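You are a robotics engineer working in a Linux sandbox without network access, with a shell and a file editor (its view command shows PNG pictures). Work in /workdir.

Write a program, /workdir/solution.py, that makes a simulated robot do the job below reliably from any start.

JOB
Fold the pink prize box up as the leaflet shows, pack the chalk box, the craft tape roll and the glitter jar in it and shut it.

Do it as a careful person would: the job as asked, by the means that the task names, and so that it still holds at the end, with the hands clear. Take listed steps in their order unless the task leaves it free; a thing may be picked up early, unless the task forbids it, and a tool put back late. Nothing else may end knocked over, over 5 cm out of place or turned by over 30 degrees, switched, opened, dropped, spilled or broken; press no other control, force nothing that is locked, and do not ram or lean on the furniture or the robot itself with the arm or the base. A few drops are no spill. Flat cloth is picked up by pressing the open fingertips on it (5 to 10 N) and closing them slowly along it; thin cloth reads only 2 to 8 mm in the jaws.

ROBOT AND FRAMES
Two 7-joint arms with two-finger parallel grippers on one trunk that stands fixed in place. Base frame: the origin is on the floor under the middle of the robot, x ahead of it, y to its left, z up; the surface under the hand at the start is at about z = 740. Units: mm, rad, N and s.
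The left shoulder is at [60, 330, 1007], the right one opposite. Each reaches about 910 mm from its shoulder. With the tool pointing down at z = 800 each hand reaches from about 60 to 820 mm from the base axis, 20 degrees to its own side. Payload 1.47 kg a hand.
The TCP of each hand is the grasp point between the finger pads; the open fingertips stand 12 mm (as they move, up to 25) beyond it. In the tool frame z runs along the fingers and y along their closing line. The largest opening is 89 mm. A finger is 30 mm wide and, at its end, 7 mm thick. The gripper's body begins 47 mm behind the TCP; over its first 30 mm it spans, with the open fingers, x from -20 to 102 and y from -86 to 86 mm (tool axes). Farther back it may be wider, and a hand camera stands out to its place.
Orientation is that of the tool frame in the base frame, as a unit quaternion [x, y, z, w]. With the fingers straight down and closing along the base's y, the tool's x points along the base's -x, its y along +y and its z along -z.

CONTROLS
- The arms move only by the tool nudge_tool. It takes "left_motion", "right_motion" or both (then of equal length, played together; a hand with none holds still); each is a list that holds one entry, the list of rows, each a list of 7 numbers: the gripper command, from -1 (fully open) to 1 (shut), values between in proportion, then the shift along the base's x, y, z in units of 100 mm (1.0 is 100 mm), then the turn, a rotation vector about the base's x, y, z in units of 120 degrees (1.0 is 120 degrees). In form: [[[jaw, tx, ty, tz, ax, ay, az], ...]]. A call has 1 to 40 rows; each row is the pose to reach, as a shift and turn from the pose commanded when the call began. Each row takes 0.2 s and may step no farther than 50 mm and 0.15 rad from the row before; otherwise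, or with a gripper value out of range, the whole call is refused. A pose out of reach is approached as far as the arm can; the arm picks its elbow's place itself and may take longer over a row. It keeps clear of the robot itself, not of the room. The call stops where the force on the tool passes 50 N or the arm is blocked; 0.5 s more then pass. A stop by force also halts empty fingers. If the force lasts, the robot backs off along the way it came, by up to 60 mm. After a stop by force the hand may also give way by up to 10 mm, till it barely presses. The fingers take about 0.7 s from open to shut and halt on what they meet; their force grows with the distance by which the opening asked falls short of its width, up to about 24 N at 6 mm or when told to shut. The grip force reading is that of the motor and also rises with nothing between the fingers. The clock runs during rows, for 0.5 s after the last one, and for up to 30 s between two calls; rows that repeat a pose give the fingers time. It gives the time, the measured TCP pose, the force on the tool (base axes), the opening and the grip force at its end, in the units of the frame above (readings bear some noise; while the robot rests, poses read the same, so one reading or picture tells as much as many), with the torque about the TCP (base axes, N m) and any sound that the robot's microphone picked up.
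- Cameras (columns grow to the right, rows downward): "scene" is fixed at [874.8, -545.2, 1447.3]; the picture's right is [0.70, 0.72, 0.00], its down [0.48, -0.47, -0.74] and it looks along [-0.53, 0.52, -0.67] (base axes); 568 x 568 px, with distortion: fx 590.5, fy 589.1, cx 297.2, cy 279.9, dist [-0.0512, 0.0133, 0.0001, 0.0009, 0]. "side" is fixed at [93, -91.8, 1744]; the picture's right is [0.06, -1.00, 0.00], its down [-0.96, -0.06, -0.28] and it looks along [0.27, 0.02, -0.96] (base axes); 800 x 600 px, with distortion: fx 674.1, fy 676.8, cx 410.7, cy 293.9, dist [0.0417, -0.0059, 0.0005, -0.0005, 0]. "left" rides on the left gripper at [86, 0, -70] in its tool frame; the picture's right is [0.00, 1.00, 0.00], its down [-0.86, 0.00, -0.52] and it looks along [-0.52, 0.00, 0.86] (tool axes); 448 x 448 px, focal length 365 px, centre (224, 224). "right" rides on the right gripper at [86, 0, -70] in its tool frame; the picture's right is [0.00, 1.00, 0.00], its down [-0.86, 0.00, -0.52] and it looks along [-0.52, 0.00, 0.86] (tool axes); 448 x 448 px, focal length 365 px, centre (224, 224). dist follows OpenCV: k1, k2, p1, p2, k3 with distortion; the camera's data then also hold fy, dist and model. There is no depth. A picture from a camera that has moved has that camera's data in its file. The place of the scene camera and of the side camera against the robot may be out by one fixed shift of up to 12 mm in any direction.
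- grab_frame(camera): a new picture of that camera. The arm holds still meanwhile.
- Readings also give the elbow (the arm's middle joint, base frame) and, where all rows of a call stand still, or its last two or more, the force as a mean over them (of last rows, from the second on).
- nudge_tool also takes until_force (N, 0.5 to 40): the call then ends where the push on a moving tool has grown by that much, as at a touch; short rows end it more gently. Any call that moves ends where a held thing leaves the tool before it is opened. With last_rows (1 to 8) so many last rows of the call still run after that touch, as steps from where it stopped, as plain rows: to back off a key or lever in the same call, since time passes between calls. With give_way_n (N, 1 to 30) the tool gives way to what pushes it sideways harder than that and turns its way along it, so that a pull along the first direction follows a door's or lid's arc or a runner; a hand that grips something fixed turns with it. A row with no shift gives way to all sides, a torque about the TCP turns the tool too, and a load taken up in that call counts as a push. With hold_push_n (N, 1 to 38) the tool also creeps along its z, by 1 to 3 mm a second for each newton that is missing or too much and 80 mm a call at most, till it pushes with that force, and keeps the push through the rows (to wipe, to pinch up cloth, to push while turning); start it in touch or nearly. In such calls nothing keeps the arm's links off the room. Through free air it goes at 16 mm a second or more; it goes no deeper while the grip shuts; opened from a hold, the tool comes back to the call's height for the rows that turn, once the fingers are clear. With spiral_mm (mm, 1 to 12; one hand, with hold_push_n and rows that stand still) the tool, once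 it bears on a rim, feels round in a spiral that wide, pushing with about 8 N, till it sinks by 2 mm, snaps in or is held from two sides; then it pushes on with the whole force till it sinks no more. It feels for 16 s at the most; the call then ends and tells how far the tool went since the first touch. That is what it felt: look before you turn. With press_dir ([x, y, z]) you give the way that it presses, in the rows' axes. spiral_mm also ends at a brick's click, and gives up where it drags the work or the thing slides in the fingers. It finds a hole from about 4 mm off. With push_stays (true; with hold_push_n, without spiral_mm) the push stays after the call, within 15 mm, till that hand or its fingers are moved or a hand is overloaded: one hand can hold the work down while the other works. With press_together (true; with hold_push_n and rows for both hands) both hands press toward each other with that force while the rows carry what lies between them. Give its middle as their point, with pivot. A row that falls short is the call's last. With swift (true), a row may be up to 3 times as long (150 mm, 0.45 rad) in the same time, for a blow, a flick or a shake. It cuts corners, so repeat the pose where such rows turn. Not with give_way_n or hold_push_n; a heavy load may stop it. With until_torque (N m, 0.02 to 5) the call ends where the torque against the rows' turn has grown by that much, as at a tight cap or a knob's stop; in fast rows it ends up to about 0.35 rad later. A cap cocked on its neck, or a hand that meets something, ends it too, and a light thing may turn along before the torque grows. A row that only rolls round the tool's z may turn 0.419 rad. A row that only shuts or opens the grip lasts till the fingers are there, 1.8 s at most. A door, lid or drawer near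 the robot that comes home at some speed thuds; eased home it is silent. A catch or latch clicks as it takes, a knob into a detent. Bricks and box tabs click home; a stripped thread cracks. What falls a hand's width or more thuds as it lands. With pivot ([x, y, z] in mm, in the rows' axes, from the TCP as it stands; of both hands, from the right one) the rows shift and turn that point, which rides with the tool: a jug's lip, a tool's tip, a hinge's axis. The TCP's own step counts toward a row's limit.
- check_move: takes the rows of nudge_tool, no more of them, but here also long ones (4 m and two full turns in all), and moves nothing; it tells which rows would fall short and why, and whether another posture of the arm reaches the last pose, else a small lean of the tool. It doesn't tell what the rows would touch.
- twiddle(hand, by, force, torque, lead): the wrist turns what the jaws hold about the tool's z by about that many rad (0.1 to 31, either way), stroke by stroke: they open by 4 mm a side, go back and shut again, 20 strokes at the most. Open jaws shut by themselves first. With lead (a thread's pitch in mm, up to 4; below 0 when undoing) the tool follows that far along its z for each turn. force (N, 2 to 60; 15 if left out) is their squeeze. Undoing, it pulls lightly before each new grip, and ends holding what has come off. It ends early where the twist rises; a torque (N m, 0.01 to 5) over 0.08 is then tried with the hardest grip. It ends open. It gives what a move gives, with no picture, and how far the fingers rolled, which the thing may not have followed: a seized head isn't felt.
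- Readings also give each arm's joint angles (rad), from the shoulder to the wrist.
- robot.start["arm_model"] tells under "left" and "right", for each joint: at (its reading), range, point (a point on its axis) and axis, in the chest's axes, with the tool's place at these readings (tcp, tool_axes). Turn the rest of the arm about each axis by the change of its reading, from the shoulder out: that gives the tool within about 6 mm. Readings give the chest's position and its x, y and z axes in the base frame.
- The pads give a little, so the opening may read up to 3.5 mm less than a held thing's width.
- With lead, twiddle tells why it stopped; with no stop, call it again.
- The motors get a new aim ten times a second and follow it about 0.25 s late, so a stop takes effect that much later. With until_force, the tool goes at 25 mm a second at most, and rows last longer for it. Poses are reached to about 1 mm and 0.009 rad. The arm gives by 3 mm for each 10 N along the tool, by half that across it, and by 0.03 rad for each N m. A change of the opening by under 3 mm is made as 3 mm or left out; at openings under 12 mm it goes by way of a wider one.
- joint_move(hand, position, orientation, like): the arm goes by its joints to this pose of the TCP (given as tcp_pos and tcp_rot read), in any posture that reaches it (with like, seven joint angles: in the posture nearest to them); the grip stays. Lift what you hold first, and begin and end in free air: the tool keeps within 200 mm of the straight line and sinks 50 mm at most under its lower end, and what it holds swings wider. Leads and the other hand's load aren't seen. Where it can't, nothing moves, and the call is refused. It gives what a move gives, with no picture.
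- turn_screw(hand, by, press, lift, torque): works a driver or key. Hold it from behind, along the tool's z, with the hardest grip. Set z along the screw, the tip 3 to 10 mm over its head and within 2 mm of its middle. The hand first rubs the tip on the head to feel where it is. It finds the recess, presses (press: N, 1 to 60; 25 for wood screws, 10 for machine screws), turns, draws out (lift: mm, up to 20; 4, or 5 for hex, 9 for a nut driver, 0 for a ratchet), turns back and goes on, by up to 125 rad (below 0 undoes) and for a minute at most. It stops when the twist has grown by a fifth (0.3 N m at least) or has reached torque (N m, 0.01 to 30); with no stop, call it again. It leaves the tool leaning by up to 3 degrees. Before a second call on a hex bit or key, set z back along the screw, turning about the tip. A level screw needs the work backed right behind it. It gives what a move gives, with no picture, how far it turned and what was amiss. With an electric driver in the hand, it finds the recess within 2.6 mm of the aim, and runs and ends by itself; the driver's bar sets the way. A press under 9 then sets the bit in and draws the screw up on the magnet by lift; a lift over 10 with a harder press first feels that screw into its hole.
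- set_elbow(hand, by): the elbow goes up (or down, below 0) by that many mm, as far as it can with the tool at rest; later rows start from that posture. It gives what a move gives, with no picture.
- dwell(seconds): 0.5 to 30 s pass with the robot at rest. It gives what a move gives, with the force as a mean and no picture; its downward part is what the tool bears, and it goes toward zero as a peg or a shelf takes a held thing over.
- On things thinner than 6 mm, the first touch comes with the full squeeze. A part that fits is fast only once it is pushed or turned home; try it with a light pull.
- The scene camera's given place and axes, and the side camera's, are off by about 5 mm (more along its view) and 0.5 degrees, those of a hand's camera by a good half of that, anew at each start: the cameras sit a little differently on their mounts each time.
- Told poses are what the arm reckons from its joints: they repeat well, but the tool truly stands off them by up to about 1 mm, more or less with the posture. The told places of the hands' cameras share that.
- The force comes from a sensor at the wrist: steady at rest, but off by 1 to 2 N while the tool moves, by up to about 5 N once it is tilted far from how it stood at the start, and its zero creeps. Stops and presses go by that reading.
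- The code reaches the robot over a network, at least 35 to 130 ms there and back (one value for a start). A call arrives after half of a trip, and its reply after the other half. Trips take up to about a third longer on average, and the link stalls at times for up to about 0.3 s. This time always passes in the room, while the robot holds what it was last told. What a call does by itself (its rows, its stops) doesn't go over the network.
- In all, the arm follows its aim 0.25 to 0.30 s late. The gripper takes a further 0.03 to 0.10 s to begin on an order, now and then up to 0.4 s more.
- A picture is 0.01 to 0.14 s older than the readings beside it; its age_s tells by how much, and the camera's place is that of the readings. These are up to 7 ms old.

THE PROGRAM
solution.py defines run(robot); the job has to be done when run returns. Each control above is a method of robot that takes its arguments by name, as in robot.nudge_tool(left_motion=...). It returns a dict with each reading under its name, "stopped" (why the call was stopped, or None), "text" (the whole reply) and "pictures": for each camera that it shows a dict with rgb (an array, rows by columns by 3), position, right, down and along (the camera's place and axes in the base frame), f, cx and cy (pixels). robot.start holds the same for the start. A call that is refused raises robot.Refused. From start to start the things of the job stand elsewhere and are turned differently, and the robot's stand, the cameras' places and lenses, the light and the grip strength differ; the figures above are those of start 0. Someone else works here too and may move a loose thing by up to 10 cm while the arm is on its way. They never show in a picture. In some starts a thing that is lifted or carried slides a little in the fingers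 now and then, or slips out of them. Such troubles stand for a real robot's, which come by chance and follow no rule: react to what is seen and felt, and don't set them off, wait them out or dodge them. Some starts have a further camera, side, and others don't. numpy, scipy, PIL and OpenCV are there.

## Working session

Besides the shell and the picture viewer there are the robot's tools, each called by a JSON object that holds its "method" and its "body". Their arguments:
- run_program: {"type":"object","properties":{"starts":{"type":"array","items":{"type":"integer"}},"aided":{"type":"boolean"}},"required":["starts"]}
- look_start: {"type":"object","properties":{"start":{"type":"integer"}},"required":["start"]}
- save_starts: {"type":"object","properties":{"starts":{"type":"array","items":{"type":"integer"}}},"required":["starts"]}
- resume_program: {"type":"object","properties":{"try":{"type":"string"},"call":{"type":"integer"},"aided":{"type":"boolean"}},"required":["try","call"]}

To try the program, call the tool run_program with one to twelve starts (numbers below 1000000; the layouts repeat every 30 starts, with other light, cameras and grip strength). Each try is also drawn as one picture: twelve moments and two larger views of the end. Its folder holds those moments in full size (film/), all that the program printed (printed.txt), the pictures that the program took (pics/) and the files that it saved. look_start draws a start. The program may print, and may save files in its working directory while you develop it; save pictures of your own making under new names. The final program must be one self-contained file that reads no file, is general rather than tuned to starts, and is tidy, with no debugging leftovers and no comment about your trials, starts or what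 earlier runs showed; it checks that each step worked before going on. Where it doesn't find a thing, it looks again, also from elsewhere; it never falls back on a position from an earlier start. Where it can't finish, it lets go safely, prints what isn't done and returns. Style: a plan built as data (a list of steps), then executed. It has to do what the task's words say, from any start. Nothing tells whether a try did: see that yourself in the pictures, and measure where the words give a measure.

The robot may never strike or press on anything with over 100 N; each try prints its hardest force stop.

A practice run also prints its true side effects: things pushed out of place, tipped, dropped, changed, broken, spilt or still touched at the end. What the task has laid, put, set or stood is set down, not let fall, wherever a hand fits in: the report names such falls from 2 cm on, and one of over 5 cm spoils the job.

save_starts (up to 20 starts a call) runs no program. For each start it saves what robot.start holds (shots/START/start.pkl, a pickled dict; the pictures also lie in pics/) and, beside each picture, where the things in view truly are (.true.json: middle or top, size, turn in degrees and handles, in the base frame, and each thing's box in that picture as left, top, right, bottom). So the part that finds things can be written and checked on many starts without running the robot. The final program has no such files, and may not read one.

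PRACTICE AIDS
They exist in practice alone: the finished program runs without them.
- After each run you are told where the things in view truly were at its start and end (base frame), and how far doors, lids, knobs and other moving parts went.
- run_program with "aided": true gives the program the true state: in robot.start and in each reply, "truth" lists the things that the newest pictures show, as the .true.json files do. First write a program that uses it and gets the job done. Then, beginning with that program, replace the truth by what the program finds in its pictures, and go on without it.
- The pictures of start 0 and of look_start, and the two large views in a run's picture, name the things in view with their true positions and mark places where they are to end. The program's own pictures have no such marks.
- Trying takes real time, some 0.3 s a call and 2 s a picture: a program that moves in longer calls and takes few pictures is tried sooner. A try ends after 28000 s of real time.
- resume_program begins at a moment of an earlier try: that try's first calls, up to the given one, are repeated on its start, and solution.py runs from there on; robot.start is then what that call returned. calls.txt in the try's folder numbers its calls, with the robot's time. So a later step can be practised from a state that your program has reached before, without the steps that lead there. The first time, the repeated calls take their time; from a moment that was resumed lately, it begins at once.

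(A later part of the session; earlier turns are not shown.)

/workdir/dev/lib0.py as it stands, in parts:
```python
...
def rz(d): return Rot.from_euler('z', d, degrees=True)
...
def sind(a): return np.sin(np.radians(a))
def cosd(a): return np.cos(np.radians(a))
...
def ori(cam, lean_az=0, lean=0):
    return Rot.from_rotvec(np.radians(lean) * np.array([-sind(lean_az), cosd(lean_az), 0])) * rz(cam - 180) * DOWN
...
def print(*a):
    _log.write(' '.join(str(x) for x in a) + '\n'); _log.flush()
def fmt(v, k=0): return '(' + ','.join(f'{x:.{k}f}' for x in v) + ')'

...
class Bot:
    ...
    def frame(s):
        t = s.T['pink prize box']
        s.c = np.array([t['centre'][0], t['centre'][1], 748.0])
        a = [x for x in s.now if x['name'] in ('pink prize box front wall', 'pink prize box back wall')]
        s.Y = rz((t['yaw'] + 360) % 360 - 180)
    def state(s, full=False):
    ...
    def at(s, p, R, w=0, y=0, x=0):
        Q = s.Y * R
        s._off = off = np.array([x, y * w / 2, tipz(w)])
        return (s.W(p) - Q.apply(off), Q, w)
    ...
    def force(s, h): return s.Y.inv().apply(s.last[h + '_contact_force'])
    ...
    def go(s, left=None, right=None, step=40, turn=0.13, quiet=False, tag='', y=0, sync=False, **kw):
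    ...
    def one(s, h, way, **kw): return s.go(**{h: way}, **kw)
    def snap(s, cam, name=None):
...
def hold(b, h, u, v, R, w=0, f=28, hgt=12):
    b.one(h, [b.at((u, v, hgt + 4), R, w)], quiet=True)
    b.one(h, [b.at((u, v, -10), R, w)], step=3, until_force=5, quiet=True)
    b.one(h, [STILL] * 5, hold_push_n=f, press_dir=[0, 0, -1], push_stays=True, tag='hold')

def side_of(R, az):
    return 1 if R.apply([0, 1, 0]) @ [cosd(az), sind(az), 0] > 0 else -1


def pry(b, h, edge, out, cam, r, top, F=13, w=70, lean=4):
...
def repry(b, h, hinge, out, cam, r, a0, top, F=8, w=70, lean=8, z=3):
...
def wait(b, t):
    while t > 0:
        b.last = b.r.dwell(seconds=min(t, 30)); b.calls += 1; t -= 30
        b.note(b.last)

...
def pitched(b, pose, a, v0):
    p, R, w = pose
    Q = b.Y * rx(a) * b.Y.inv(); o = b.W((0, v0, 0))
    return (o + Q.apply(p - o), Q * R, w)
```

```bash
cd /workdir; cat dev/e9.py; echo -------; cat dev/e10.py; echo -------; cat dev/e11.py; echo -------; cat dev/e12.py; echo -------; cat dev/e13.py
```

```text
def raise_side(b, sg, v0=10):
    out = 0 if sg > 0 else 180
    N, y = pry(b, 'right', (sg * 134.5, v0), out, -90, 47, 42)
    repry(b, 'right', (sg * 86.5, v0), out, -90, 47.5, 17, 46)
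    b.one('right', [(b.cmd['right'][0] + 10 * N + [0, 0, 7], None, None), (b.cmd['right'][0] + 18 * N + [0, 0, 11], None, None)], step=4, tag='in', y=y, sync=True)
    b.frame()
    def P(u, z, w=36, lean=4):
        R = ori(-90, out, lean)
        return b.at((sg * u, v0 - 15, z), R, w, side_of(R, out))
    def A(a, r=38): return P(86.5 + r * cosd(a) + 1.5 * sind(a), 1.5 + r * sind(a) - 1.5 * cosd(a))
    b.one('right', [A(90, 36), A(105), A(120), A(135, 39)], step=5, tag='135', y=y)
    for a, r in ((142, 39), (148, 38), (153, 37), (158, 36), (162, 35)):
        b.one('right', [A(a, r)], step=3, tag=a, y=y)
        if b.T['pink prize box ' + ('left' if sg > 0 else 'right') + ' side']['now'] >= 149: break
    wait(b, 10)
    print('   ', b.state(True), fmt(b.force('right'), 1))
    b.one('right', [A(a) for a in (140, 120, 100, 80)], step=8, tag='back', y=y)
    b.one('right', [P(100, 75)], tag='up', y=y)

def chain(F, TI, s=28):
    d = lambda a: np.array([cosd(a), sind(a)])
    return np.array([72, 1.5]) + 48 * d(F) + 6 * d(F + TI / 2) + s * d(F + TI) + 1.5 * d(F + TI - 90)

def front(b):
    N, y = pry(b, 'left', (0, 171.5), 90, 0, 97, 14, F=8)
    p0 = b.cmd['left'][0] - 3 * N
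    def arc(a, r=94): return (p0 + (97 * cosd(14) - r * cosd(a)) * N + [0, 0, r * sind(a) - 97 * sind(14)], None, None)
    b.one('left', [arc(a) for a in np.linspace(20, 72, 8)], step=6, tag=72, y=y)
    wait(b, 5)
    b.one('left', [(b.cmd['left'][0] - 60 * N + [0, 0, -10], None, None), (b.cmd['left'][0] - 80 * N + [0, 0, 30], None, None)], tag='off', y=y, sync=True)
    b.snap('scene'); b.frame()
    def P(c, lean, w=0):
        R = ori(0, 90, lean)
        return b.at((0, c[0] + 3, c[1]), R, w, -side_of(R, 90))
    b.one('left', [P((180, 80), 45), P((170, 32), 45)], tag='behind')
    for F, TI, lean in ((30, 0, 45), (45, 10, 40), (60, 25, 30), (80, 40, 15), (91, 55, 5), (91, 75, 5), (91, 95, 5)):
        b.one('left', [P(chain(F, TI, 30), lean)], step=6, tag=(F, TI))
    b.one('left', [P(chain(91, 95), 10, 45)], step=6, tag='open', y=-y)
    for F, TI, lean in ((91, 110, 10), (91, 125, 8), (90, 140, 5), (90, 155, 0), (90, 168, 0)):
        c = chain(F, TI)
        b.one('left', [P(c - [3, 0], lean, 75 - c[0])], step=5, tag=(F, TI), y=-y)
    b.snap('scene')
    b.one('left', [b.at((0, 69, 22), ori(0), 12)] + [b.at((0, 69, 22), ori(0), 0)] * 4, tag='pinch')
    wait(b, 2)
    b.one('left', [b.at((0, 69, 22), ori(0), 30)] * 3, tag='open')
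    b.one('left', [b.at((0, 69, 100), ori(0), 30)], tag='up')
    b.snap('left')
    b.snap('scene')

def main(b):
    b.go(left=[((420, 250, 1050), ori(-90), 0), (None, ori(0), 0), (None, ori(80), 0)], right=[((330, -330, 1050), ori(90), 70), (None, ori(0), 70), (None, ori(-90), 70)], quiet=True)
    L = ori(90, 90, 25)
    b.go(left=[b.at((0, 45, 150), L, 0)], quiet=True)
    hold(b, 'left', 0, 45, L, 0)
    b.snap('scene')
    raise_side(b, -1)
    b.frame()
    raise_side(b, 1)
    lift(b, 'left', 70)
    b.go(left=[b.at((0, 105, 90), L, 50)], right=[b.at((86, -104, 120), ori(0), 40), b.at((86, -104, 120), ori(90), 40)], quiet=True)
    hold(b, 'left', 0, 105, L, 50)
    b.snap('side')
    fold_ear(b, 'right', 1, -1, 90, 136, 5)
    b.one('right', [b.at((-86, -104, 120), ori(0), 40), b.at((-86, -104, 120), ori(-90), 40)], quiet=True)
    b.snap('side')
    fold_ear(b, 'right', -1, -1, -90, 136, 5)
    Rr = ori(-90, -90, 25)
    b.one('right', [b.at((0, -160, 110), Rr, 50)], quiet=True)
    lift(b, 'left', 80)
    b.go(left=[b.at((86, 104, 110), ori(0), 50), b.at((86, 104, 110), ori(-90), 50)], right=[b.at((0, -130, 90), Rr, 50)], quiet=True)
    hold(b, 'right', 0, -130, Rr, 50)
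    b.snap('scene')
    fold_ear(b, 'left', 1, 1, -90, 136, 5)
    b.one('left', [b.at((-86, 104, 110), ori(90), 50)], quiet=True)
    fold_ear(b, 'left', -1, 1, 90, 136, 5)
    lift(b, 'right', 80)
    b.frame()
    b.go(left=[b.at((0, 150, 100), ori(0), 70)], right=[b.at((0, -35, 90), Rr, 0)], quiet=True)
    hold(b, 'right', 0, -35, Rr, 0)
    b.snap('scene'); b.frame()
    front(b)
-------

def chain(F, TI, s=28):
    d = lambda a: np.array([cosd(a), sind(a)])
    return np.array([72, 1.5]) + 48 * d(F) + 6 * d(F + TI / 2) + s * d(F + TI) + 1.5 * d(F + TI - 90)

def pitched(b, pose, a, v0):
    p, R, w = pose
    Q = b.Y * rx(a) * b.Y.inv(); o = b.W((0, v0, 0))
    return (o + Q.apply(p - o), Q * R, w)

def main(b):
    lift(b, 'right', 80)
    b.snap('scene'); b.frame()
    Rr = ori(-90, -90, 25)
    def S(su, z, w): return b.at((su * 86.5, -28 - (z - 24) * 0.47, z), Rr, w)
    b.go(left=[b.at((0, 190, 140), ori(0), 50)], right=[S(1, 85, 36)], quiet=True)
    b.one('right', [S(1, 24, 36), S(1, 24, 12)] + [S(1, 24, 0)] * 3, tag='square')
    b.one('right', [S(1, 24, 30)] * 2 + [S(1, 85, 36), S(-1, 85, 36)], tag='off')
    b.frame()
    b.one('right', [S(-1, 24, 36), S(-1, 24, 12)] + [S(-1, 24, 0)] * 3, tag='pinch')
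    G = S(-1, 24, 0)
    b.one('right', [pitched(b, G, a, -72) for a in (3, 6, 9, 12, 14)], tag='tilt')
    b.snap('scene')
    def K(v, z, lean, w): return b.at((0, v, z), ori(0, 90, lean), w)
    def A(a, w=8, r=72): return K(72 + r * cosd(a), 1.5 + r * sind(a), 90 - a, w)
    b.one('left', [K(187, 103, 45, 50)], quiet=True)
    b.one('left', [K(137, 53, 45, 50)], step=15, tag='under')
    t = np.linspace(0, 1, 7)[1:]
    b.go(left=[K(137 - 14 * k, 53, 45, 50 - 42 * k) for k in t], right=[pitched(b, G, 14 * (1 - k), -72) for k in t], tag='level')
    b.one('left', [A(a) for a in range(50, 91, 5)], tag='90')
    b.one('left', [K(66, 73, -4, 8)], tag='94')
    wait(b, 8)
    b.snap('scene')
    b.one('left', [A(a) for a in range(90, 54, -5)] + [A(55, 30)] * 2 + [A(55, 30, 130)], tag='off')
    def P(c, lean, w=0):
        R = ori(0, 90, lean)
        return b.at((0, c[0] + 3, c[1]), R, w, -side_of(R, 90))
    b.one('left', [P((175, 90), 40), P((150, 55), 40)], tag='behind')
    for F, TI, lean in ((50, 5, 40), (65, 25, 30), (80, 40, 15), (91, 55, 8), (91, 75, 8), (91, 90, 8)):
        b.one('left', [P(chain(F, TI, 30), lean)], step=6, tag=(F, TI))
    c = chain(91, 90) - [3, 0]
    b.one('left', [P(c, 0), P(c, 0, 42), P(c, 8, 42)], step=6, tag='open', y=-1)
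    for F, TI, lean in ((91, 110, 8), (91, 125, 6), (90, 140, 4), (90, 155, 0), (90, 168, 0)):
        c = chain(F, TI)
        b.one('left', [P(c - [3, 0], lean, 75 - c[0])], step=5, tag=(F, TI), y=-1)
        if np.linalg.norm(b.force('left')) > 25: break
    b.snap('scene')
    b.one('left', [b.at((0, 69, 22), ori(0), 12)] + [b.at((0, 69, 22), ori(0), 0)] * 4, tag='pinch')
    wait(b, 2)
    b.one('left', [b.at((0, 69, 22), ori(0), 30)] * 3, tag='open')
    b.one('left', [b.at((0, 69, 100), ori(0), 30)], tag='up')
    b.snap('left')
    b.snap('scene')
-------

def main(b):
    b.snap('scene'); b.frame()
    def Q(vi, z, vo=75): return b.at((0, (vi + vo) / 2, z), ori(0), vo - vi)
    b.one('left', [Q(43, 32)], step=5, tag='ease', sync=True)
    b.one('left', [Q(44, 13)], step=4, tag='down')
    b.one('left', [Q(50, 11)], step=4, tag='in')
    b.one('left', [Q(56, 9)], step=4, tag='in')
    b.one('left', [Q(62, 9)] * 2, step=4, tag='in')
    b.one('left', [b.at((0, 68.5, 9), ori(0), 0)] * 4, tag='pinch')
    print(b.last['left_grip_force'])
    b.one('left', [b.at((0, 68.5, 15), ori(0), 0)] * 3, tag='pull')
    wait(b, 2)
    b.snap('scene')
    b.one('left', [b.at((0, 68, 15), ori(0), 30)] * 3, tag='open')
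    b.one('left', [b.at((0, 69, 100), ori(0), 30)], tag='up')
    b.snap('left')
    b.snap('scene')
-------

def main(b):
    b.snap('scene'); b.frame()
    b.one('left', [b.at((0, 68, 75), ori(0), 0), b.at((0, 68, 60), ori(0), 0)], quiet=True)
    for f in (5, 10, 10):
        r = b.one('left', [(b.cmd['left'][0] + [0, 0, -16], None, None)], step=2, until_force=f, tag=f)
        b.one('left', [STILL] * 5, hold_push_n=f + 8, press_dir=[0, 0, -1], tag='press')
    b.one('left', [STILL] * 10, hold_push_n=30, press_dir=[0, 0, -1], tag='press')
    print(b.last['text'])
    print(list(b.last.keys()))
    lift(b, 'left', 50)
    b.one('right', [(None, None, 36)] * 3, tag='open')
    lift(b, 'right', 80)
    b.one('right', [b.at((0, -200, 160), ori(-90), 50)], tag='away')
    b.one('left', [b.at((0, -10, 110), ori(-90), 89)], tag='look')
    b.snap('left')
    b.snap('scene')
-------

def fold_flat(b, hinge, out, cam, r, top, name, shift=(0, 0), back=0):
    o = np.array([cosd(out), sind(out)]); hinge = np.array(hinge, float)
    N, y = pry(b, 'right', hinge + (r + 0.5) * o, out, cam, r, 42)
    repry(b, 'right', hinge, out, cam, r, 17, 46)
    k = r / 47.5
    b.one('right', [(b.cmd['right'][0] + k * 10 * N + [0, 0, 7 * k], None, None), (b.cmd['right'][0] + k * 18 * N + [0, 0, 10 * k], None, None)], step=4, tag='in', y=y, sync=True)
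    def P(s, z, w=24, lean=4):
        R = ori(cam, out, lean)
        y = side_of(R, out)
        return b.at((*(hinge + shift + s * o), z), rx(back) * R, w, y)
    def A(a, q=r - 9): return P(q * cosd(a) + 1.5 * sind(a), 1.5 + q * sind(a) - 1.5 * cosd(a))
    b.one('right', [A(90, r - 11), A(105), A(120), A(135)], step=5, tag='135', y=y)
    b.one('right', [A(150), A(top)], step=3, tag=top, y=y)
    wait(b, 10)
    print('   ', b.state(True), fmt(b.force('right'), 1))
    b.one('right', [A(a) for a in (140, 120, 100, 80)], step=8, tag='back', y=y)
    b.one('right', [P(14, 75)], tag='up', y=y)

def main(b):
    b.snap('scene'); b.frame()
    def G(z, w, dv=0): return b.at((0, 69 + dv, z), ori(0), w)
    b.go(left=[G(100, 36)], right=[b.at((0, -330, 150), ori(0), 50)], quiet=True)
    b.one('left', [G(22, 36), G(22, 16)] + [G(22, 0)] * 3, tag='pinch')
    b.one('left', [G(23, 0, 40)], step=15, tag='drag')
    b.frame()
    g = G(22, 0)
    b.one('left', [pitched(b, g, -a, 73.5) for a in (3, 6, 9, 12)], tag='tilt')
    b.snap('scene')
    def K(a, r, lean, w=50):
        R = ori(0, -90, lean)
        return b.at((0, -72 - r * cosd(a) - 1.5 * sind(a), 1.5 + r * sind(a) - 1.5 * cosd(a)), R, w, side_of(R, -90))
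    y = side_of(ori(0), -90)
    b.one('right', [K(12, 270, 45), K(3, 235, 45), K(3, 200, 45)], step=20, tag='under', y=y)
    t = np.linspace(0, 1, 5)[1:]
    b.go(left=[pitched(b, g, -12 * (1 - k), 73.5) for k in t], right=[K(3 + 10 * k, 198, 45) for k in t], tag='level')
    b.one('right', [K(a, 194, 45) for a in (20, 30, 40, 50)], step=20, tag=50, y=y)
    b.one('right', [K(a, 192, 95 - a) for a in (60, 70, 80, 90, 95)], step=20, tag=95, y=y)
    b.snap('scene')
    b.one('right', [K(a, 192, min(45, 95 - a)) for a in (85, 75, 65, 55, 45, 35, 28)], step=30, tag='back', y=y)
    b.one('right', [K(30, 260, 45), K(42, 290, 20)], tag='out', y=y)
    b.one('left', [G(22, 36)] * 2 + [G(110, 36)], tag='let go')
    b.snap('scene'); b.frame()
    L = ori(90, 90, 15)
    def H(a, r=88): return b.at((0, -72 - r * cosd(a), 7 + r * sind(a)), L, 0)
    b.go(left=[b.at((0, 0, 130), L, 0), H(70)], right=[b.at((-60, -340, 190), ori(-90), 70)], quiet=True)
    b.one('left', [H(a) for a in range(60, 9, -10)], step=12, tag='lay')
    hold(b, 'left', 0, -160, L, 0)
    b.snap('scene')
    t = b.T['pink prize box lid']['centre']
    b.c[:2] = np.array(t[:2]) - b.Y.apply([0, -186.5, 0])[:2]
    print(t, b.T['pink prize box'])
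    fold_flat(b, (-81.5, -190), 180, -90, 38.5, 158, 'right lid wing', (0, -22), 15)
    fold_flat(b, (81.5, -190), 0, -90, 38.5, 158, 'left lid wing', (0, -22), 15)
    b.snap('scene')
    b.one('right', [b.at((0, -290, 90), ori(0), 70)], quiet=True)
    fold_flat(b, (0, -253), -90, 0, 38, 166, 'lid flap', (0, 0), 12)
    b.one('right', [b.at((0, -330, 190), ori(0), 40)], quiet=True)
    b.snap('scene')
    lift(b, 'left', 130)
    b.snap('scene')
```

View /workdir/start0/pics/000_scene.png

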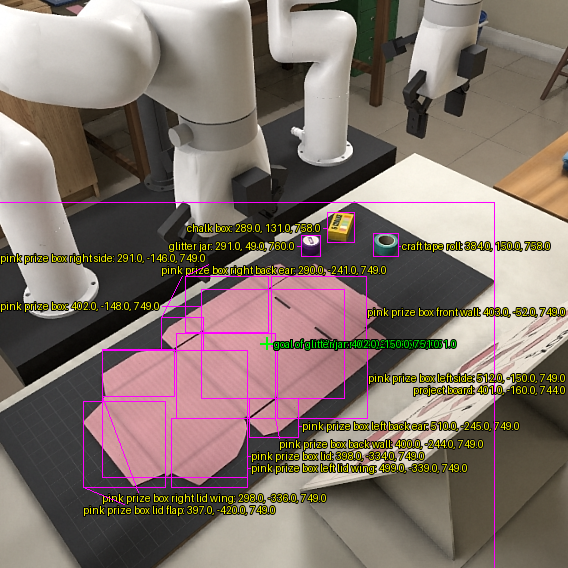

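```bash
cd /workdir; cat runs/023_start0/log.txt; tail -5 runs/023_start0/calls.txt; ls runs/023_start0 runs/023_start0/*/ | head -80
```

```text
#1 snap 01 scene F=89 I=85 SL=90 SR=90 T=94 bL=78 bR=77 fL=90 ~box=413,-154,750,y179,t0
#3 pinch l (-0.1,68.7,23.1) e1.2 F(-1.2,0.3,2.6) w10 | F=90 I=87
#4 drag l (0.4,109.0,23.1) e0.3 F(0.4,-0.7,0.3) w10 | ~box=414,-114,750,y179,t0
#5 tilt l (0.0,73.1,23.4) e1.1 F(-1.5,-0.2,2.3) w10 | B=-1 ~box=414,-113,764,y179,t12
#6 snap 02 scene B=-1 F=90 I=87 SL=90 SR=90 T=94 bL=78 bR=77 fL=90 ~box=414,-113,764,y179,t12
#7 under r (-0.5,-270.8,9.9) e1.3 F(-0.7,-0.2,-0.4) w50 | lid=-3 ~box=414,-112,764,y179,t11
#8 level l (-0.0,69.6,23.0) e1.1 F(-1.4,-0.0,3.0) w10 | flap=1 lid=8 ~box=414,-113,750,y179,t1
#8 level r (-1.0,-246.8,61.8) e1.3 F(-1.0,-0.5,-1.1) w50 | 
#9 50 r (-0.4,-197.3,148.9) e0.7 F(-0.4,-0.8,-1.3) w50 | F=91 flap=3 lid=45 ~box=415,-114,751,y179,t2
#10 95 r (-0.2,-66.1,193.4) e10.8 F(-0.3,0.5,0.0) w50 | B=0 F=90 bR=78 lid=27 ~box=415,-114,750,y179,t0 right hand out of reach, approached as far as the arm can: row 9 (row 
#11 snap 03 scene F=90 I=87 SL=90 SR=90 T=94 bL=78 bR=78 fL=90 lid=27 ~box=415,-114,750,y179,t0
#12 back r (-0.4,-243.1,90.2) e1.0 F(-0.4,-0.0,-0.8) w50 | flap=1 ~box=414,-114,750,y179,t0
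#13 out r (-0.1,-288.3,194.5) e0.2 F(-0.0,0.2,-0.1) w50 | 
#14 let go l (0.2,68.9,110.6) e0.6 F(0.1,-0.5,-0.2) w36 | F=89 T=92
#15 snap 04 scene F=89 I=87 SL=90 SR=90 T=92 bL=78 bR=78 fL=90 flap=1 ~box=414,-114,750,y179,t0
#17 lay l (0.0,-158.8,22.4) e0.2 F(0.3,0.2,0.7) w0 | lid=24
#20 hold l (1.5,-161.8,4.7) e2.0 F(-6.6,10.6,26.8) w0 | B=-1 bR=77 lid=17 ~box=415,-119,783,y179,t16
#21 snap 05 scene B=-1 I=87 SL=90 SR=90 bL=78 bR=77 flap=1 lid=17 ~box=415,-119,783,y179,t16
[412.0, -300.0, 749.0] {'name': 'pink prize box', 'centre': [415.0, -119.0, 783.0], 'size': [173.0, 143.0, 3.0], 'yaw': 179.0, 'tilt': 16, 'foot_top_z': [762.0, 804.0]}
#26 edge r (-119.3,-190.8,-1.1) e3.2 F(-12.3,2.2,2.9) w73 | ~box=415,-120,783,y179,t16
#27 pry r (-109.9,-191.5,23.3) e1.6 F(-11.4,0.4,1.3) w72 | wR=38 ~box=416,-120,783,y179,t16
#29 under r (-122.7,-191.1,2.9) e1.7 F(-0.4,0.5,0.5) w70 | wR=14 ~box=416,-121,783,y179,t16
#30 edge r (-116.7,-190.9,1.7) e5.2 F(-6.4,0.6,1.1) w72 | 
#31 pry2 r (-109.1,-191.1,17.7) e2.5 F(-7.2,0.4,0.2) w72 | wR=39 ~box=417,-121,783,y179,t16
#32 in r (-99.8,-191.9,22.2) e6.4 F(-15.5,1.6,-4.4) w70 | wR=58
#33 135 r (-53.6,-210.7,28.4) e9.4 F(-3.5,1.0,0.7) w25 | wR=136
#34 158 r (-45.5,-211.0,19.9) e10.8 F(-2.9,-0.6,1.6) w25 | wR=156 ~box=417,-121,783,y180,t16
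    B=-1 I=87 SL=90 SR=90 bL=78 bR=77 flap=1 lid=17 wR=156 ~box=417,-122,783,y180,t16 (-0.9,-1.0,1.6)
#36 back r (-78.7,-210.6,35.5) e10.5 F(-0.4,0.3,-0.5) w24 | wR=93
#37 up r (-94.5,-211.8,75.1) e1.0 F(-0.2,0.3,-0.5) w24 | 
#42 edge r (123.3,-191.2,2.9) e3.1 F(11.2,0.4,-0.5) w73 | wL=7
#43 pry r (110.8,-191.8,28.1) e3.1 F(14.2,-0.9,-5.7) w71 | wL=47 ~box=417,-123,783,y179,t16
#45 under r (121.7,-189.7,2.7) e0.5 F(-0.5,0.2,-0.5) w70 | wL=19
#46 edge r (119.1,-190.0,4.8) e2.9 F(5.7,0.2,1.3) w72 | wL=24
#47 pry2 r (108.2,-190.1,20.5) e1.2 F(7.8,1.0,-2.5) w71 | wL=51
#48 in r (96.4,-191.0,24.7) e4.8 F(18.9,-1.4,-14.9) w68 | wL=73 ~box=416,-123,783,y179,t16
#49 135 r (56.4,-210.9,27.1) e6.6 F(2.5,0.2,0.6) w24 | wL=141
#50 158 r (48.5,-211.2,17.4) e7.1 F(1.9,0.0,1.5) w24 | wL=162 ~box=417,-123,783,y179,t16
    B=-1 I=87 SL=90 SR=90 bL=78 bR=77 flap=1 lid=17 wL=163 wR=93 ~box=418,-123,783,y179,t16 (1.5,0.4,1.1)
#52 back r (87.1,-211.6,28.7) e1.8 F(-0.3,-0.0,-0.8) w24 | wL=98
#53 up r (94.3,-212.9,72.8) e2.6 F(-0.8,0.2,-0.8) w24 | wL=97
#54 snap 06 scene B=-1 I=87 SL=90 SR=90 bL=78 bR=77 flap=1 lid=17 wL=97 wR=93 ~box=418,-123,783,y179,t16
#60 edge r (0.2,-294.5,0.7) e1.9 F(-1.9,-11.1,0.1) w72 | flap=3 ~box=419,-122,783,y179,t16
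#61 pry r (0.4,-284.7,25.3) e1.2 F(0.1,-12.7,-2.9) w72 | flap=41
#63 under r (-0.3,-292.9,2.4) e0.8 F(-1.1,-2.1,-0.1) w70 | flap=17 ~box=420,-122,783,y179,t16
#64 edge r (0.0,-291.3,4.2) e1.6 F(-0.9,-6.5,0.5) w71 | flap=20
#65 pry2 r (-0.0,-282.1,19.6) e1.0 F(-0.1,-5.1,-0.6) w71 | flap=46 ~box=420,-121,783,y179,t16
#66 in r (-2.0,-273.6,22.8) e7.8 F(1.2,-18.7,-11.3) w68 | flap=63
#67 135 r (2.4,-230.9,27.7) e5.7 F(-1.7,-13.4,-1.4) w23 | flap=133
#68 166 r (2.7,-221.4,15.8) e7.3 F(0.8,-10.5,0.0) w23 | flap=157 ~box=421,-121,783,y179,t16
    B=-1 I=87 SL=90 SR=90 bL=78 bR=77 flap=158 lid=17 wL=97 wR=93 ~box=422,-120,783,y179,t16 (1.8,-9.5,-0.6)
#70 back r (1.3,-252.1,34.0) e8.7 F(-0.4,-0.0,-0.6) w24 | flap=96
#71 up r (-0.0,-266.3,74.9) e0.7 F(-0.5,-0.4,-0.4) w24 | flap=94 ~box=422,-121,783,y179,t16
#73 snap 07 scene B=-1 I=87 SL=90 SR=90 bL=78 bR=77 flap=94 lid=17 wL=97 wR=93 ~box=422,-121,783,y179,t16
#75 snap 08 scene SL=90 SR=90 T=92 bL=78 bR=77 flap=94 lid=23 wL=97 wR=93 ~box=422,-115,750,y179,t0
209 437.5 s nudge_tool
210 438.9 s nudge_tool
211 439.0 s grab_frame
212 440.5 s nudge_tool
213 440.6 s grab_frame
runs/023_start0:
calls.txt
film
film.png
log.txt
pics
printed.txt
solution.py
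v_01_scene.pkl
v_01_scene.png
v_02_scene.pkl
v_02_scene.png
v_03_scene.pkl
v_03_scene.png
v_04_scene.pkl
v_04_scene.png
v_05_scene.pkl
v_05_scene.png
v_06_scene.pkl
v_06_scene.png
v_07_scene.pkl
v_07_scene.png
v_08_scene.pkl
v_08_scene.png

runs/023_start0/film/:
00_264s.png
01_278s.png
02_296s.png
03_305s.png
04_312s.png
05_340s.png
06_359s.png
07_399s.png
08_399s.png
09_422s.png
10_441s.png
11_441s.png

runs/023_start0/pics/:
173_scene.json
173_scene.png
178_scene.json
178_scene.png
183_scene.json
183_scene.png
187_scene.json
187_scene.png
193_scene.json
193_scene.png
230_scene.json
230_scene.png
250_scene.json
250_scene.png
252_scene.json
252_scene.png
```

View /workdir/runs/023_start0/v_08_scene.png

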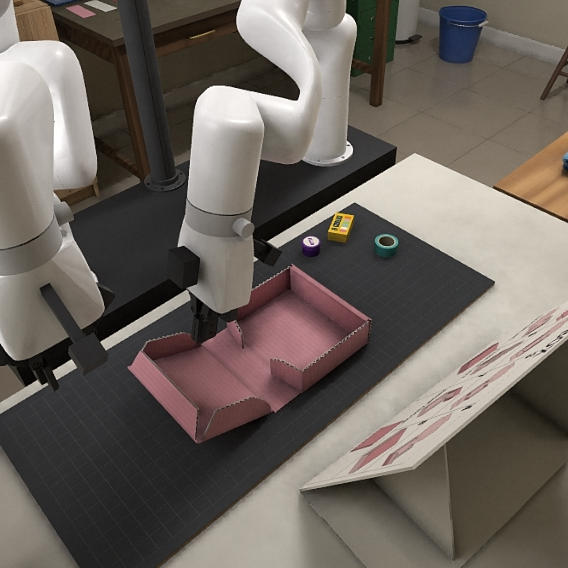

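```bash
cd /workdir; python3 - <<'E'
import pickle
d=pickle.load(open('runs/023_start0/v_08_scene.pkl','rb'))
for t in d['truth']: print(t)
E
cat runs/023_start0/printed.txt | head -30
```

```text
{'name': 'pink prize box', 'centre': [422.0, -115.0, 750.0], 'size': [173.0, 143.0, 3.0], 'yaw': 179.0, 'tilt': 0, 'foot_top_z': [748.0, 751.0]}
{'name': 'chalk box', 'centre': [292.0, 129.0, 758.0], 'size': [62.0, 36.0, 20.0], 'yaw': 120.0, 'tilt': 0, 'foot_top_z': [748.0, 768.0]}
{'name': 'pink prize box inside', 'top': [422.0, -117.0, 751.0], 'size': [146.0, 106.0], 'yaw': 179.0}
{'name': 'craft tape roll', 'centre': [386.0, 148.0, 758.0], 'size': [42.0, 42.0, 20.0], 'yaw': -35.0, 'tilt': 0, 'foot_top_z': [748.0, 768.0]}
{'name': 'glitter jar', 'centre': [294.0, 47.0, 760.0], 'size': [34.0, 34.0, 24.0], 'yaw': 150.0, 'tilt': 0, 'foot_top_z': [748.0, 772.0]}
{'name': 'pink prize box lid flap', 'centre': [417.0, -348.0, 819.0], 'handles': [[417.0, -343.0, 830.0]], 'moves': 'turns', 'axis': [-1.0, 0.02, 0.0], 'pivot': [416.0, -357.0, 801.0], 'now': 94.4, 'shut_open': [90.0, 0.0]}
{'name': 'pink prize box lid', 'centre': [418.0, -296.0, 775.0], 'moves': 'turns', 'axis': [-1.0, 0.02, 0.0], 'pivot': [419.0, -235.0, 749.0], 'now': 23.3, 'shut_open': [90.0, 0.0]}
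{'name': 'pink prize box right lid wing', 'centre': [337.0, -290.0, 793.0], 'handles': [[337.0, -295.0, 810.0]], 'moves': 'turns', 'axis': [0.02, 0.92, -0.39], 'pivot': [336.0, -294.0, 776.0], 'now': 92.9, 'shut_open': [90.0, 0.0]}
{'name': 'pink prize box left lid wing', 'centre': [498.0, -294.0, 793.0], 'handles': [[496.0, -299.0, 810.0]], 'moves': 'turns', 'axis': [-0.02, -0.92, 0.39], 'pivot': [500.0, -298.0, 776.0], 'now': 97.4, 'shut_open': [90.0, 0.0]}
{'name': 'pink prize box right back ear', 'centre': [360.0, -188.0, 774.0], 'handles': [[380.0, -193.0, 770.0]], 'moves': 'turns', 'axis': [0.0, 0.0, 1.0], 'pivot': [334.0, -181.0, 775.0], 'now': 77.3, 'shut_open': [90.0, 0.0]}
{'name': 'pink prize box back wall', 'centre': [420.0, -211.0, 750.0], 'moves': 'turns', 'axis': [-1.0, 0.02, 0.0], 'pivot': [420.0, -187.0, 750.0], 'now': -0.5, 'shut_open': [90.0, 0.0]}
{'name': 'pink prize box left back ear', 'centre': [481.0, -191.0, 774.0], 'handles': [[460.0, -195.0, 764.0]], 'moves': 'turns', 'axis': [0.0, 0.0, -1.0], 'pivot': [507.0, -185.0, 775.0], 'now': 77.6, 'shut_open': [90.0, 0.0]}
{'name': 'project board', 'centre': [404.0, -161.0, 744.0], 'size': [760.0, 330.0, 8.0], 'yaw': -91.0, 'tilt': 0, 'foot_top_z': [740.0, 748.0]}
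{'name': 'pink prize box right side', 'centre': [336.0, -113.0, 774.0], 'moves': 'turns', 'axis': [0.02, 1.0, 0.0], 'pivot': [336.0, -113.0, 750.0], 'now': 89.9, 'shut_open': [90.0, 0.0]}
{'name': 'pink prize box left side', 'centre': [509.0, -117.0, 774.0], 'moves': 'turns', 'axis': [-0.02, -1.0, 0.0], 'pivot': [509.0, -117.0, 750.0], 'now': 89.9, 'shut_open': [90.0, 0.0]}
{'name': 'pink prize box wall top', 'centre': [424.0, -47.0, 797.0], 'moves': 'turns', 'axis': [1.0, -0.02, 0.0], 'pivot': [424.0, -43.0, 797.0], 'now': 92.1, 'shut_open': [90.0, 0.0]}
```

```bash
cd /workdir
python3 - <<'E'
import json,glob,numpy as np
for s in range(30):
    T={}
    for f in glob.glob(f'shots/{s}/pics/*.true.json'):
        d=json.load(open(f))
        for t in (d if isinstance(d,list) else d.get('things',d.get('truth'))): T[t['name']]=t
    b=T['pink prize box']; c=np.array(b['centre'][:2]); a=np.radians((b['yaw']+360)%360-180)
    R=np.array([[np.cos(a),np.sin(a)],[-np.sin(a),np.cos(a)]])
    o=[];free=999
    for n,r in (('chalk box',36),('craft tape roll',21),('glitter jar',17)):
        p=R@(np.array(T[n]['centre'][:2])-c); o.append(p.round())
        if abs(p[0])<88+r+8: free=min(free,p[1]-r-74)
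    bd=R@(np.array(T['project board']['centre'][:2])-c)
    lid=c+R.T@[0,-160]
    print(s,c,'free',int(free),'holder dist',int(np.linalg.norm(lid-[60,330])),'board',bd.round(),*o)
E
cat runs/019_start0/log.txt | head -60
```

```text
0 [ 402. -148.] free 166 holder dist 722 board [ -1. -12.] [-118.  277.] [-23. 298.] [-114.  195.]
1 [ 523. -214.] free 200 holder dist 836 board [-17.  58.] [ 10. 414.] [ 70. 296.] [-190.  238.]
2 [ 396. -124.] free 133 holder dist 699 board [  0. -11.] [119. 298.] [-89. 286.] [ 99. 224.]
3 [ 410. -143.] free 223 holder dist 723 board [  0. -12.] [-152.  175.] [ 23. 318.] [115. 277.]
4 [ 447. -219.] free 111 holder dist 809 board [ -0. -11.] [-29. 247.] [110. 313.] [ 99. 202.]
5 [ 490. -159.] free 196 holder dist 778 board [  0. -11.] [ 21. 306.] [132. 259.] [-145.  248.]
6 [410. -93.] free 193 holder dist 679 board [  0. -12.] [ 52. 303.] [-135.  167.] [161. 276.]
7 [460. -93.] free 68 holder dist 707 board [  0. -12.] [-164.  211.] [113. 163.] [-44. 330.]
8 [ 403. -157.] free 121 holder dist 732 board [  0. -12.] [ 75. 231.] [-156.  189.] [149. 285.]
9 [ 439. -172.] free 254 holder dist 761 board [16. 34.] [ 70. 364.] [-47. 391.] [-116.  244.]
10 [ 468. -257.] free 205 holder dist 845 board [-8.  1.] [-174.  185.] [ 45. 301.] [-165.  280.]
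11 [ 395. -231.] free 210 holder dist 793 board [ -1. -12.] [-78. 321.] [-136.  181.] [154. 297.]
12 [ 444. -216.] free 999 holder dist 803 board [  0. -12.] [146. 238.] [-139.  199.] [-114.  306.]
13 [ 452. -142.] free 171 holder dist 742 board [  0. -12.] [-102.  296.] [158. 251.] [ 31. 263.]
14 [ 445. -125.] free 179 holder dist 725 board [  0. -12.] [ 89. 293.] [-54. 274.] [128. 172.]
15 [ 404. -141.] free 106 holder dist 718 board [  0. -12.] [-28. 332.] [109. 201.] [-140.  180.]
16 [ 410. -143.] free 125 holder dist 723 board [  0. -12.] [-126.  239.] [-157.  300.] [ 54. 216.]
17 [ 399. -143.] free 213 holder dist 718 board [  0. -11.] [-58. 323.] [-135.  232.] [155. 259.]
18 [391. -80.] free 136 holder dist 657 board [  0. -11.] [ 88. 323.] [-138.  170.] [-59. 227.]
19 [ 410. -143.] free 200 holder dist 723 board [  0. -12.] [136. 239.] [ 43. 295.] [-163.  255.]
20 [ 398. -139.] free 99 holder dist 714 board [  0. -12.] [-59. 209.] [ 84. 309.] [ 73. 202.]
21 [ 460. -143.] free 127 holder dist 748 board [  0. -12.] [-147.  283.] [ 32. 222.] [114. 292.]
22 [ 460. -143.] free 237 holder dist 748 board [  0. -12.] [-155.  266.] [-34. 332.] [125. 202.]
23 [ 401. -213.] free 128 holder dist 782 board [ -0. -12.] [-63. 277.] [ 13. 346.] [101. 219.]
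24 [ 460. -143.] free 178 holder dist 748 board [  0. -12.] [ 63. 324.] [-17. 273.] [-157.  198.]
25 [ 446. -175.] free 249 holder dist 768 board [  0. -12.] [144. 295.] [  3. 344.] [-134.  228.]
26 [390. -72.] free 167 holder dist 651 board [  0. -12.] [  5. 304.] [169. 245.] [109. 258.]
27 [450. -97.] free 127 holder dist 706 board [ -0. -12.] [ 86. 238.] [-45. 233.] [-133.  173.]
28 [417. -77.] free 123 holder dist 666 board [ 24. -51.] [104. 300.] [ 19. 305.] [ 10. 214.]
29 [ 405. -141.] free 151 holder dist 720 board [ -0. -11.] [-99. 280.] [123. 317.] [  8. 243.]
#5 hold l (1.0,45.0,7.7) e0.5 F(-9.4,10.0,28.2) w0 | ~box=402,-148,749,y179,t0
#6 snap 01 scene ~box=402,-148,749,y179,t0
#11 edge r (-131.6,9.2,-1.0) e4.5 F(-11.5,1.7,4.8) w73 | ~box=403,-149,749,y179,t0
#12 pry r (-115.6,7.0,30.3) e4.5 F(-11.2,-3.6,4.2) w73 | SR=40 ~box=407,-150,749,y180,t0
#14 under r (-134.2,9.2,2.9) e1.0 F(0.4,0.3,0.2) w70 | SR=15
#15 edge r (-126.2,9.1,2.7) e8.8 F(-3.4,0.6,0.7) w71 | 
#16 pry2 r (-115.4,8.9,22.3) e1.8 F(-5.6,1.0,-0.4) w71 | SR=42 ~box=408,-150,749,y180,t0
#17 in r (-97.0,8.9,33.9) e0.7 F(-4.3,-0.7,1.7) w71 | SR=70
#18 135 r (-59.2,-5.0,30.1) e0.8 F(-2.7,-0.9,1.2) w36 | SR=134
#19 142 r (-56.3,-4.8,27.9) e1.3 F(-6.4,-1.1,5.4) w37 | SR=138 bR=-5 fR=-5
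#20 148 r (-54.0,-4.7,25.6) e2.8 F(-6.2,-1.9,9.3) w37 | SR=143 bR=-16 fR=-16
#21 153 r (-52.9,-4.7,23.9) e4.5 F(-5.5,-3.2,11.6) w37 | SR=145 bR=-24 fR=-24
#22 158 r (-51.5,-4.7,21.7) e5.8 F(-5.0,-4.2,15.1) w37 | SR=149 bR=-35 fR=-35
    SR=153 bR=-53 fR=-53 ~box=408,-150,749,y180,t0 (-2.1,-2.1,7.8)
#24 back r (-92.5,-4.5,39.0) e2.0 F(-0.3,0.5,-0.2) w36 | SR=91 bR=-28 fR=-28
#25 up r (-100.3,-5.4,74.6) e0.6 F(0.0,0.1,-0.2) w36 | 
#30 edge r (132.4,9.1,3.5) e4.7 F(12.1,0.3,-0.2) w72 | SL=5
#31 pry r (113.6,8.8,37.2) e7.1 F(8.3,-1.1,5.1) w72 | SL=53 ~box=408,-151,749,y180,t0
#33 under r (135.4,9.5,3.4) e0.8 F(-0.4,0.1,-0.1) w70 | SL=23
#34 edge r (127.9,10.0,5.1) e7.5 F(3.6,-0.1,1.1) w71 | SL=25
#35 pry2 r (111.0,9.9,25.1) e4.6 F(4.6,0.7,0.9) w71 | SL=57
#36 in r (91.0,9.6,34.1) e2.6 F(3.3,1.3,-2.1) w70 | SL=84
#37 135 r (60.3,-4.7,31.9) e1.8 F(3.4,-0.1,0.4) w37 | SL=130
#38 142 r (57.6,-4.7,29.4) e2.8 F(2.9,0.2,2.8) w37 | SL=135 bL=-1 fL=-1
#39 148 r (56.5,-4.6,28.0) e5.1 F(2.0,-1.2,6.7) w37 | SL=137 bL=-5 fL=-5
#40 153 r (56.5,-4.5,25.8) e6.4 F(2.3,-0.4,8.6) w37 | SL=140 bL=-10 fL=-10
#41 158 r (57.3,-4.4,23.8) e7.9 F(3.3,-0.9,10.1) w38 | SL=142 bL=-16 fL=-16
#42 162 r (58.1,-4.5,21.8) e8.8 F(4.3,-0.9,10.8) w38 | SL=144 bL=-21 fL=-21
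    SL=147 SR=91 bL=-28 bR=-28 fL=-28 fR=-28 ~box=408,-151,749,y180,t0 (3.6,-0.8,9.4)
#44 back r (93.3,-5.0,38.9) e1.2 F(-0.4,0.3,-0.4) w36 | SL=87 bL=-13 fL=-13
#45 up r (97.9,-5.4,75.9) e2.2 F(-0.1,0.5,-0.5) w36 | 
#50 hold l (0.9,105.3,7.2) e1.8 F(-5.5,7.5,27.7) w52 | T=1
#51 snap 02 side SL=87 SR=91 T=1 bL=-13 fL=-13 fR=-28 ~box=408,-151,749,y180,t0
#53 fork r (86.5,-106.3,21.0) e1.0 F(0.3,0.5,0.1) w5 | SL=89 bL=0 ~box=409,-152,749,y180,t0
#54 136 r (59.6,-41.1,21.4) e0.8 F(-0.6,-0.4,-0.2) w5 | SL=85 bL=134 ~box=409,-152,750,y180,t0
#56 85 r (48.9,-71.3,21.3) e0.9 F(-0.5,-0.1,0.0) w5 | SL=84 bL=88 ~box=410,-153,750,y180,t0
#57 off r (49.1,-71.2,74.6) e0.9 F(-0.8,0.4,-0.8) w25 | bL=78
#59 snap 03 side SL=84 SR=91 T=1 bR=-28 fL=-13 fR=-28 ~box=410,-153,750,y180,t0
#61 fork r (-86.3,-106.6,21.2) e0.8 F(-0.4,0.2,-0.5) w6 | bR=-1
#62 136 r (-59.7,-41.4,20.6) e1.4 F(0.0,-0.3,-0.1) w6 | SR=88 bR=134 ~box=411,-154,750,y180,t0
#64 85 r (-48.3,-71.4,21.5) e0.7 F(-0.2,0.4,-0.2) w6 | SR=87 bR=85
#65 off r (-48.1,-71.6,74.2) e0.9 F(-0.3,0.2,-0.3) w24 | bR=78
#67  l (-2.7,108.5,71.9) e15.4 F(-0.2,0.5,-0.3) w48 |  stopped in row 2 (left hand): the held thing left the tool; the comman
#72 hold r (2.4,-129.8,7.5) e1.9 F(-6.4,3.6,29.2) w53 | 
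#73 snap 04 scene SL=84 bL=78 bR=78 fL=-13 ~box=411,-154,750,y180,t0
#75 fork l (86.6,106.6,22.4) e0.4 F(0.4,-0.5,-0.1) w7 | SL=88 fL=0 ~box=411,-154,749,y180,t0
#76 136 l (60.1,41.1,23.1) e1.1 F(-0.3,0.0,0.4) w7 | SL=85 fL=131 ~box=412,-154,749,y180,t0
#78 85 l (48.8,71.4,22.0) e0.6 F(0.0,-0.2,0.0) w7 | SL=84 fL=83
#79 off l (47.9,71.6,75.3) e1.0 F(-0.4,-0.7,-0.2) w25 | fL=76
#82 fork l (-86.9,106.3,22.1) e0.5 F(-0.3,-0.3,0.0) w6 | SR=88 fR=0 ~box=412,-155,749,y179,t0
#83 136 l (-60.3,40.8,22.5) e0.8 F(0.4,-0.4,0.5) w6 | SR=84 fR=132 ~box=413,-155,749,y179,t0
#85 85 l (-48.0,71.8,21.7) e0.7 F(0.3,-0.4,-0.1) w6 | fR=83
#86 off l (-48.8,71.7,75.3) e0.5 F(0.2,-0.3,-0.1) w25 | fR=76
#87  r (0.0,-128.0,74.9) e12.9 F(-0.7,-0.0,-0.9) w48 | ~box=413,-155,750,y179,t0 stopped in row 2 (right hand): the held thing left the tool; the comma
#92 hold r (0.5,-34.8,7.9) e0.7 F(-9.0,-1.0,27.3) w0 | ~box=413,-155,749,y180,t0
#93 snap 05 scene SL=84 SR=84 T=1 bL=78 bR=78 fL=76 fR=76 ~box=413,-155,749,y180,t0
#98 edge l (0.1,171.4,-1.3) e1.9 F(-0.9,8.2,1.4) w72 | ~box=414,-155,749,y180,t0
#99 pry l (0.2,167.5,21.6) e1.1 F(-0.8,7.4,0.9) w72 | F=7 I=7 T=7
#100 72 l (-0.0,100.2,89.0) e5.3 F(0.1,-0.1,0.0) w70 | F=0 I=0 T=0 ~box=415,-155,749,y180,t0
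#102 off l (-0.3,179.7,118.3) e0.9 F(0.4,-0.2,-0.3) w70 | 
```

```bash
cd /workdir; cat > dev/e14.py <<'E'

def fold_flat(b, hinge, out, cam, r, top, w=44, lean=6, lean2=22):
    o = np.array([cosd(out), sind(out)]); hinge = np.array(hinge, float)
    N, y = pry(b, 'right', hinge + (r + 0.5) * o, out, cam, r, 42, w=w, lean=lean)
    repry(b, 'right', hinge, out, cam, r, 17, 46, w=30, lean=10)
    def P(s, z, lean, w=24):
        R = ori(cam, out, lean)
        return b.at((*(hinge + s * o), z), R, w, side_of(R, out))
    k = r / 47.5
    b.one('right', [(b.cmd['right'][0] + k * 10 * N + [0, 0, 7 * k], None, None), (b.cmd['right'][0] + k * 18 * N + [0, 0, 10 * k], None, None)], step=4, tag='in', y=y)
    def A(a, q=r - 9, lean=lean2): return P(q * cosd(a) + 1.5 * sind(a), 1.5 + q * sind(a) - 1.5 * cosd(a), lean)
    b.one('right', [A(90, r - 11, 14), A(105), A(120), A(135)], step=5, tag='135', y=y)
    b.one('right', [A(150), A(top)], step=3, tag=top, y=y)
    wait(b, 10)
    print('   ', b.state(True), fmt(b.force('right'), 1))
    b.one('right', [A(a) for a in (140, 120, 100, 80)], step=8, tag='back', y=y)
    b.one('right', [P(30, 75, lean2)], tag='up', y=y, sync=True)

def main(b):
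    b.snap('scene'); b.frame()
    def G(z, w, dv=0): return b.at((0, 69 + dv, z), ori(0), w)
    Rr = ori(-90, -90, 25)
    b.go(left=[G(100, 36)], right=[b.at((42, -140, 100), Rr, 0)], quiet=True)
    b.one('left', [G(22, 36), G(22, 16)] + [G(22, 0)] * 3, tag='pinch')
    for su in (1, -1):
        def E(a, r=45): return b.at((su * (86.5 - r * sind(a) - 7), -68.5 + r * cosd(180 - a) - 15, 14), Rr, 0)
        b.one('right', [b.at((su * 36, -130, 75), Rr, 0), b.at((su * 36, -110, 14), Rr, 0)], quiet=True)
        b.one('right', [E(a) for a in (90, 105, 120, 135, 145, 152)], step=8, tag='ear')
        wait(b, 10)
        b.one('right', [E(a) for a in (135, 110, 90, 70)] + [b.at((su * 36, -130, 75), Rr, 0)], tag='back')
    b.go(right=[b.at((0, -330, 150), ori(0), 50)], quiet=True)
    b.one('left', [G(23, 0, 40)], step=15, tag='drag')
    b.frame()
    g = G(22, 0)
    b.one('left', [pitched(b, g, -a, 73.5) for a in (3, 6, 9, 12)], tag='tilt')
    def K(a, r, lean=45, w=50):
        R = ori(0, -90, lean)
        return b.at((0, -72 - r * cosd(a) - 1.5 * sind(a), 1.5 + r * sind(a) - 1.5 * cosd(a)), R, w, side_of(R, -90))
    y = side_of(ori(0), -90)
    b.one('right', [K(12, 270), K(3, 235), K(3, 200)], step=20, tag='under', y=y)
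    t = np.linspace(0, 1, 5)[1:]
    b.go(left=[pitched(b, g, -12 * (1 - k), 73.5) for k in t], right=[K(3 + 10 * k, 196) for k in t], tag='level')
    for a in ((20, 30), (40, 50), (60, 70), (80, 90), (95,), (100,)):
        b.one('right', [K(x, 192) for x in a], step=20, tag=a, y=y)
    wait(b, 10)
    b.snap('scene')
    b.one('right', [K(a, 192) for a in (85, 75, 65, 55, 45, 35, 28)], step=30, tag='back', y=y)
    b.one('right', [K(28, 280)], tag='out', y=y)
    b.one('left', [G(22, 36)] * 2 + [G(110, 36)], tag='let go')
    b.snap('scene'); b.frame()
    L = ori(90, 90, 20)
    def H(a, r=88): return b.at((0, -72 - r * cosd(a) + 7 * sind(a), 7 + r * sind(a)), L, 0)
    b.go(left=[b.at((0, 40, 130), L, 0), H(85)], right=[b.at((-100, -340, 190), ori(-90), 44)], quiet=True)
    b.one('left', [H(a) for a in range(70, 9, -10)], step=12, tag='lay')
    hold(b, 'left', 0, -160, L, 0)
    b.snap('scene')
    t = b.T['pink prize box lid']['centre']
    b.Y = rz((b.T['pink prize box']['yaw'] + 360) % 360 - 180)
    b.c[:2] = np.array(t[:2]) - b.Y.apply([0, -186.5, 0])[:2]
    print(t, b.T['pink prize box'])
    fold_flat(b, (-81.5, -208), 180, -90, 38.5, 158)
    fold_flat(b, (81.5, -208), 0, -90, 38.5, 158)
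    b.snap('scene')
    b.one('right', [b.at((0, -290, 90), ori(0), 44)], quiet=True)
    fold_flat(b, (0, -253), -90, 0, 38, 170, lean2=30)
    b.one('right', [b.at((0, -330, 190), ori(0), 40)], quiet=True)
    b.snap('scene')
    b.one('left', [H(a) for a in range(10, 91, 10)], step=12, tag='let up', sync=True)
    b.one('left', [b.at((0, 40, 130), L, 0)], tag='away')
    b.snap('scene')
E
cat dev/lib0.py dev/e14.py > solution.py
```

```text
(no output)
```

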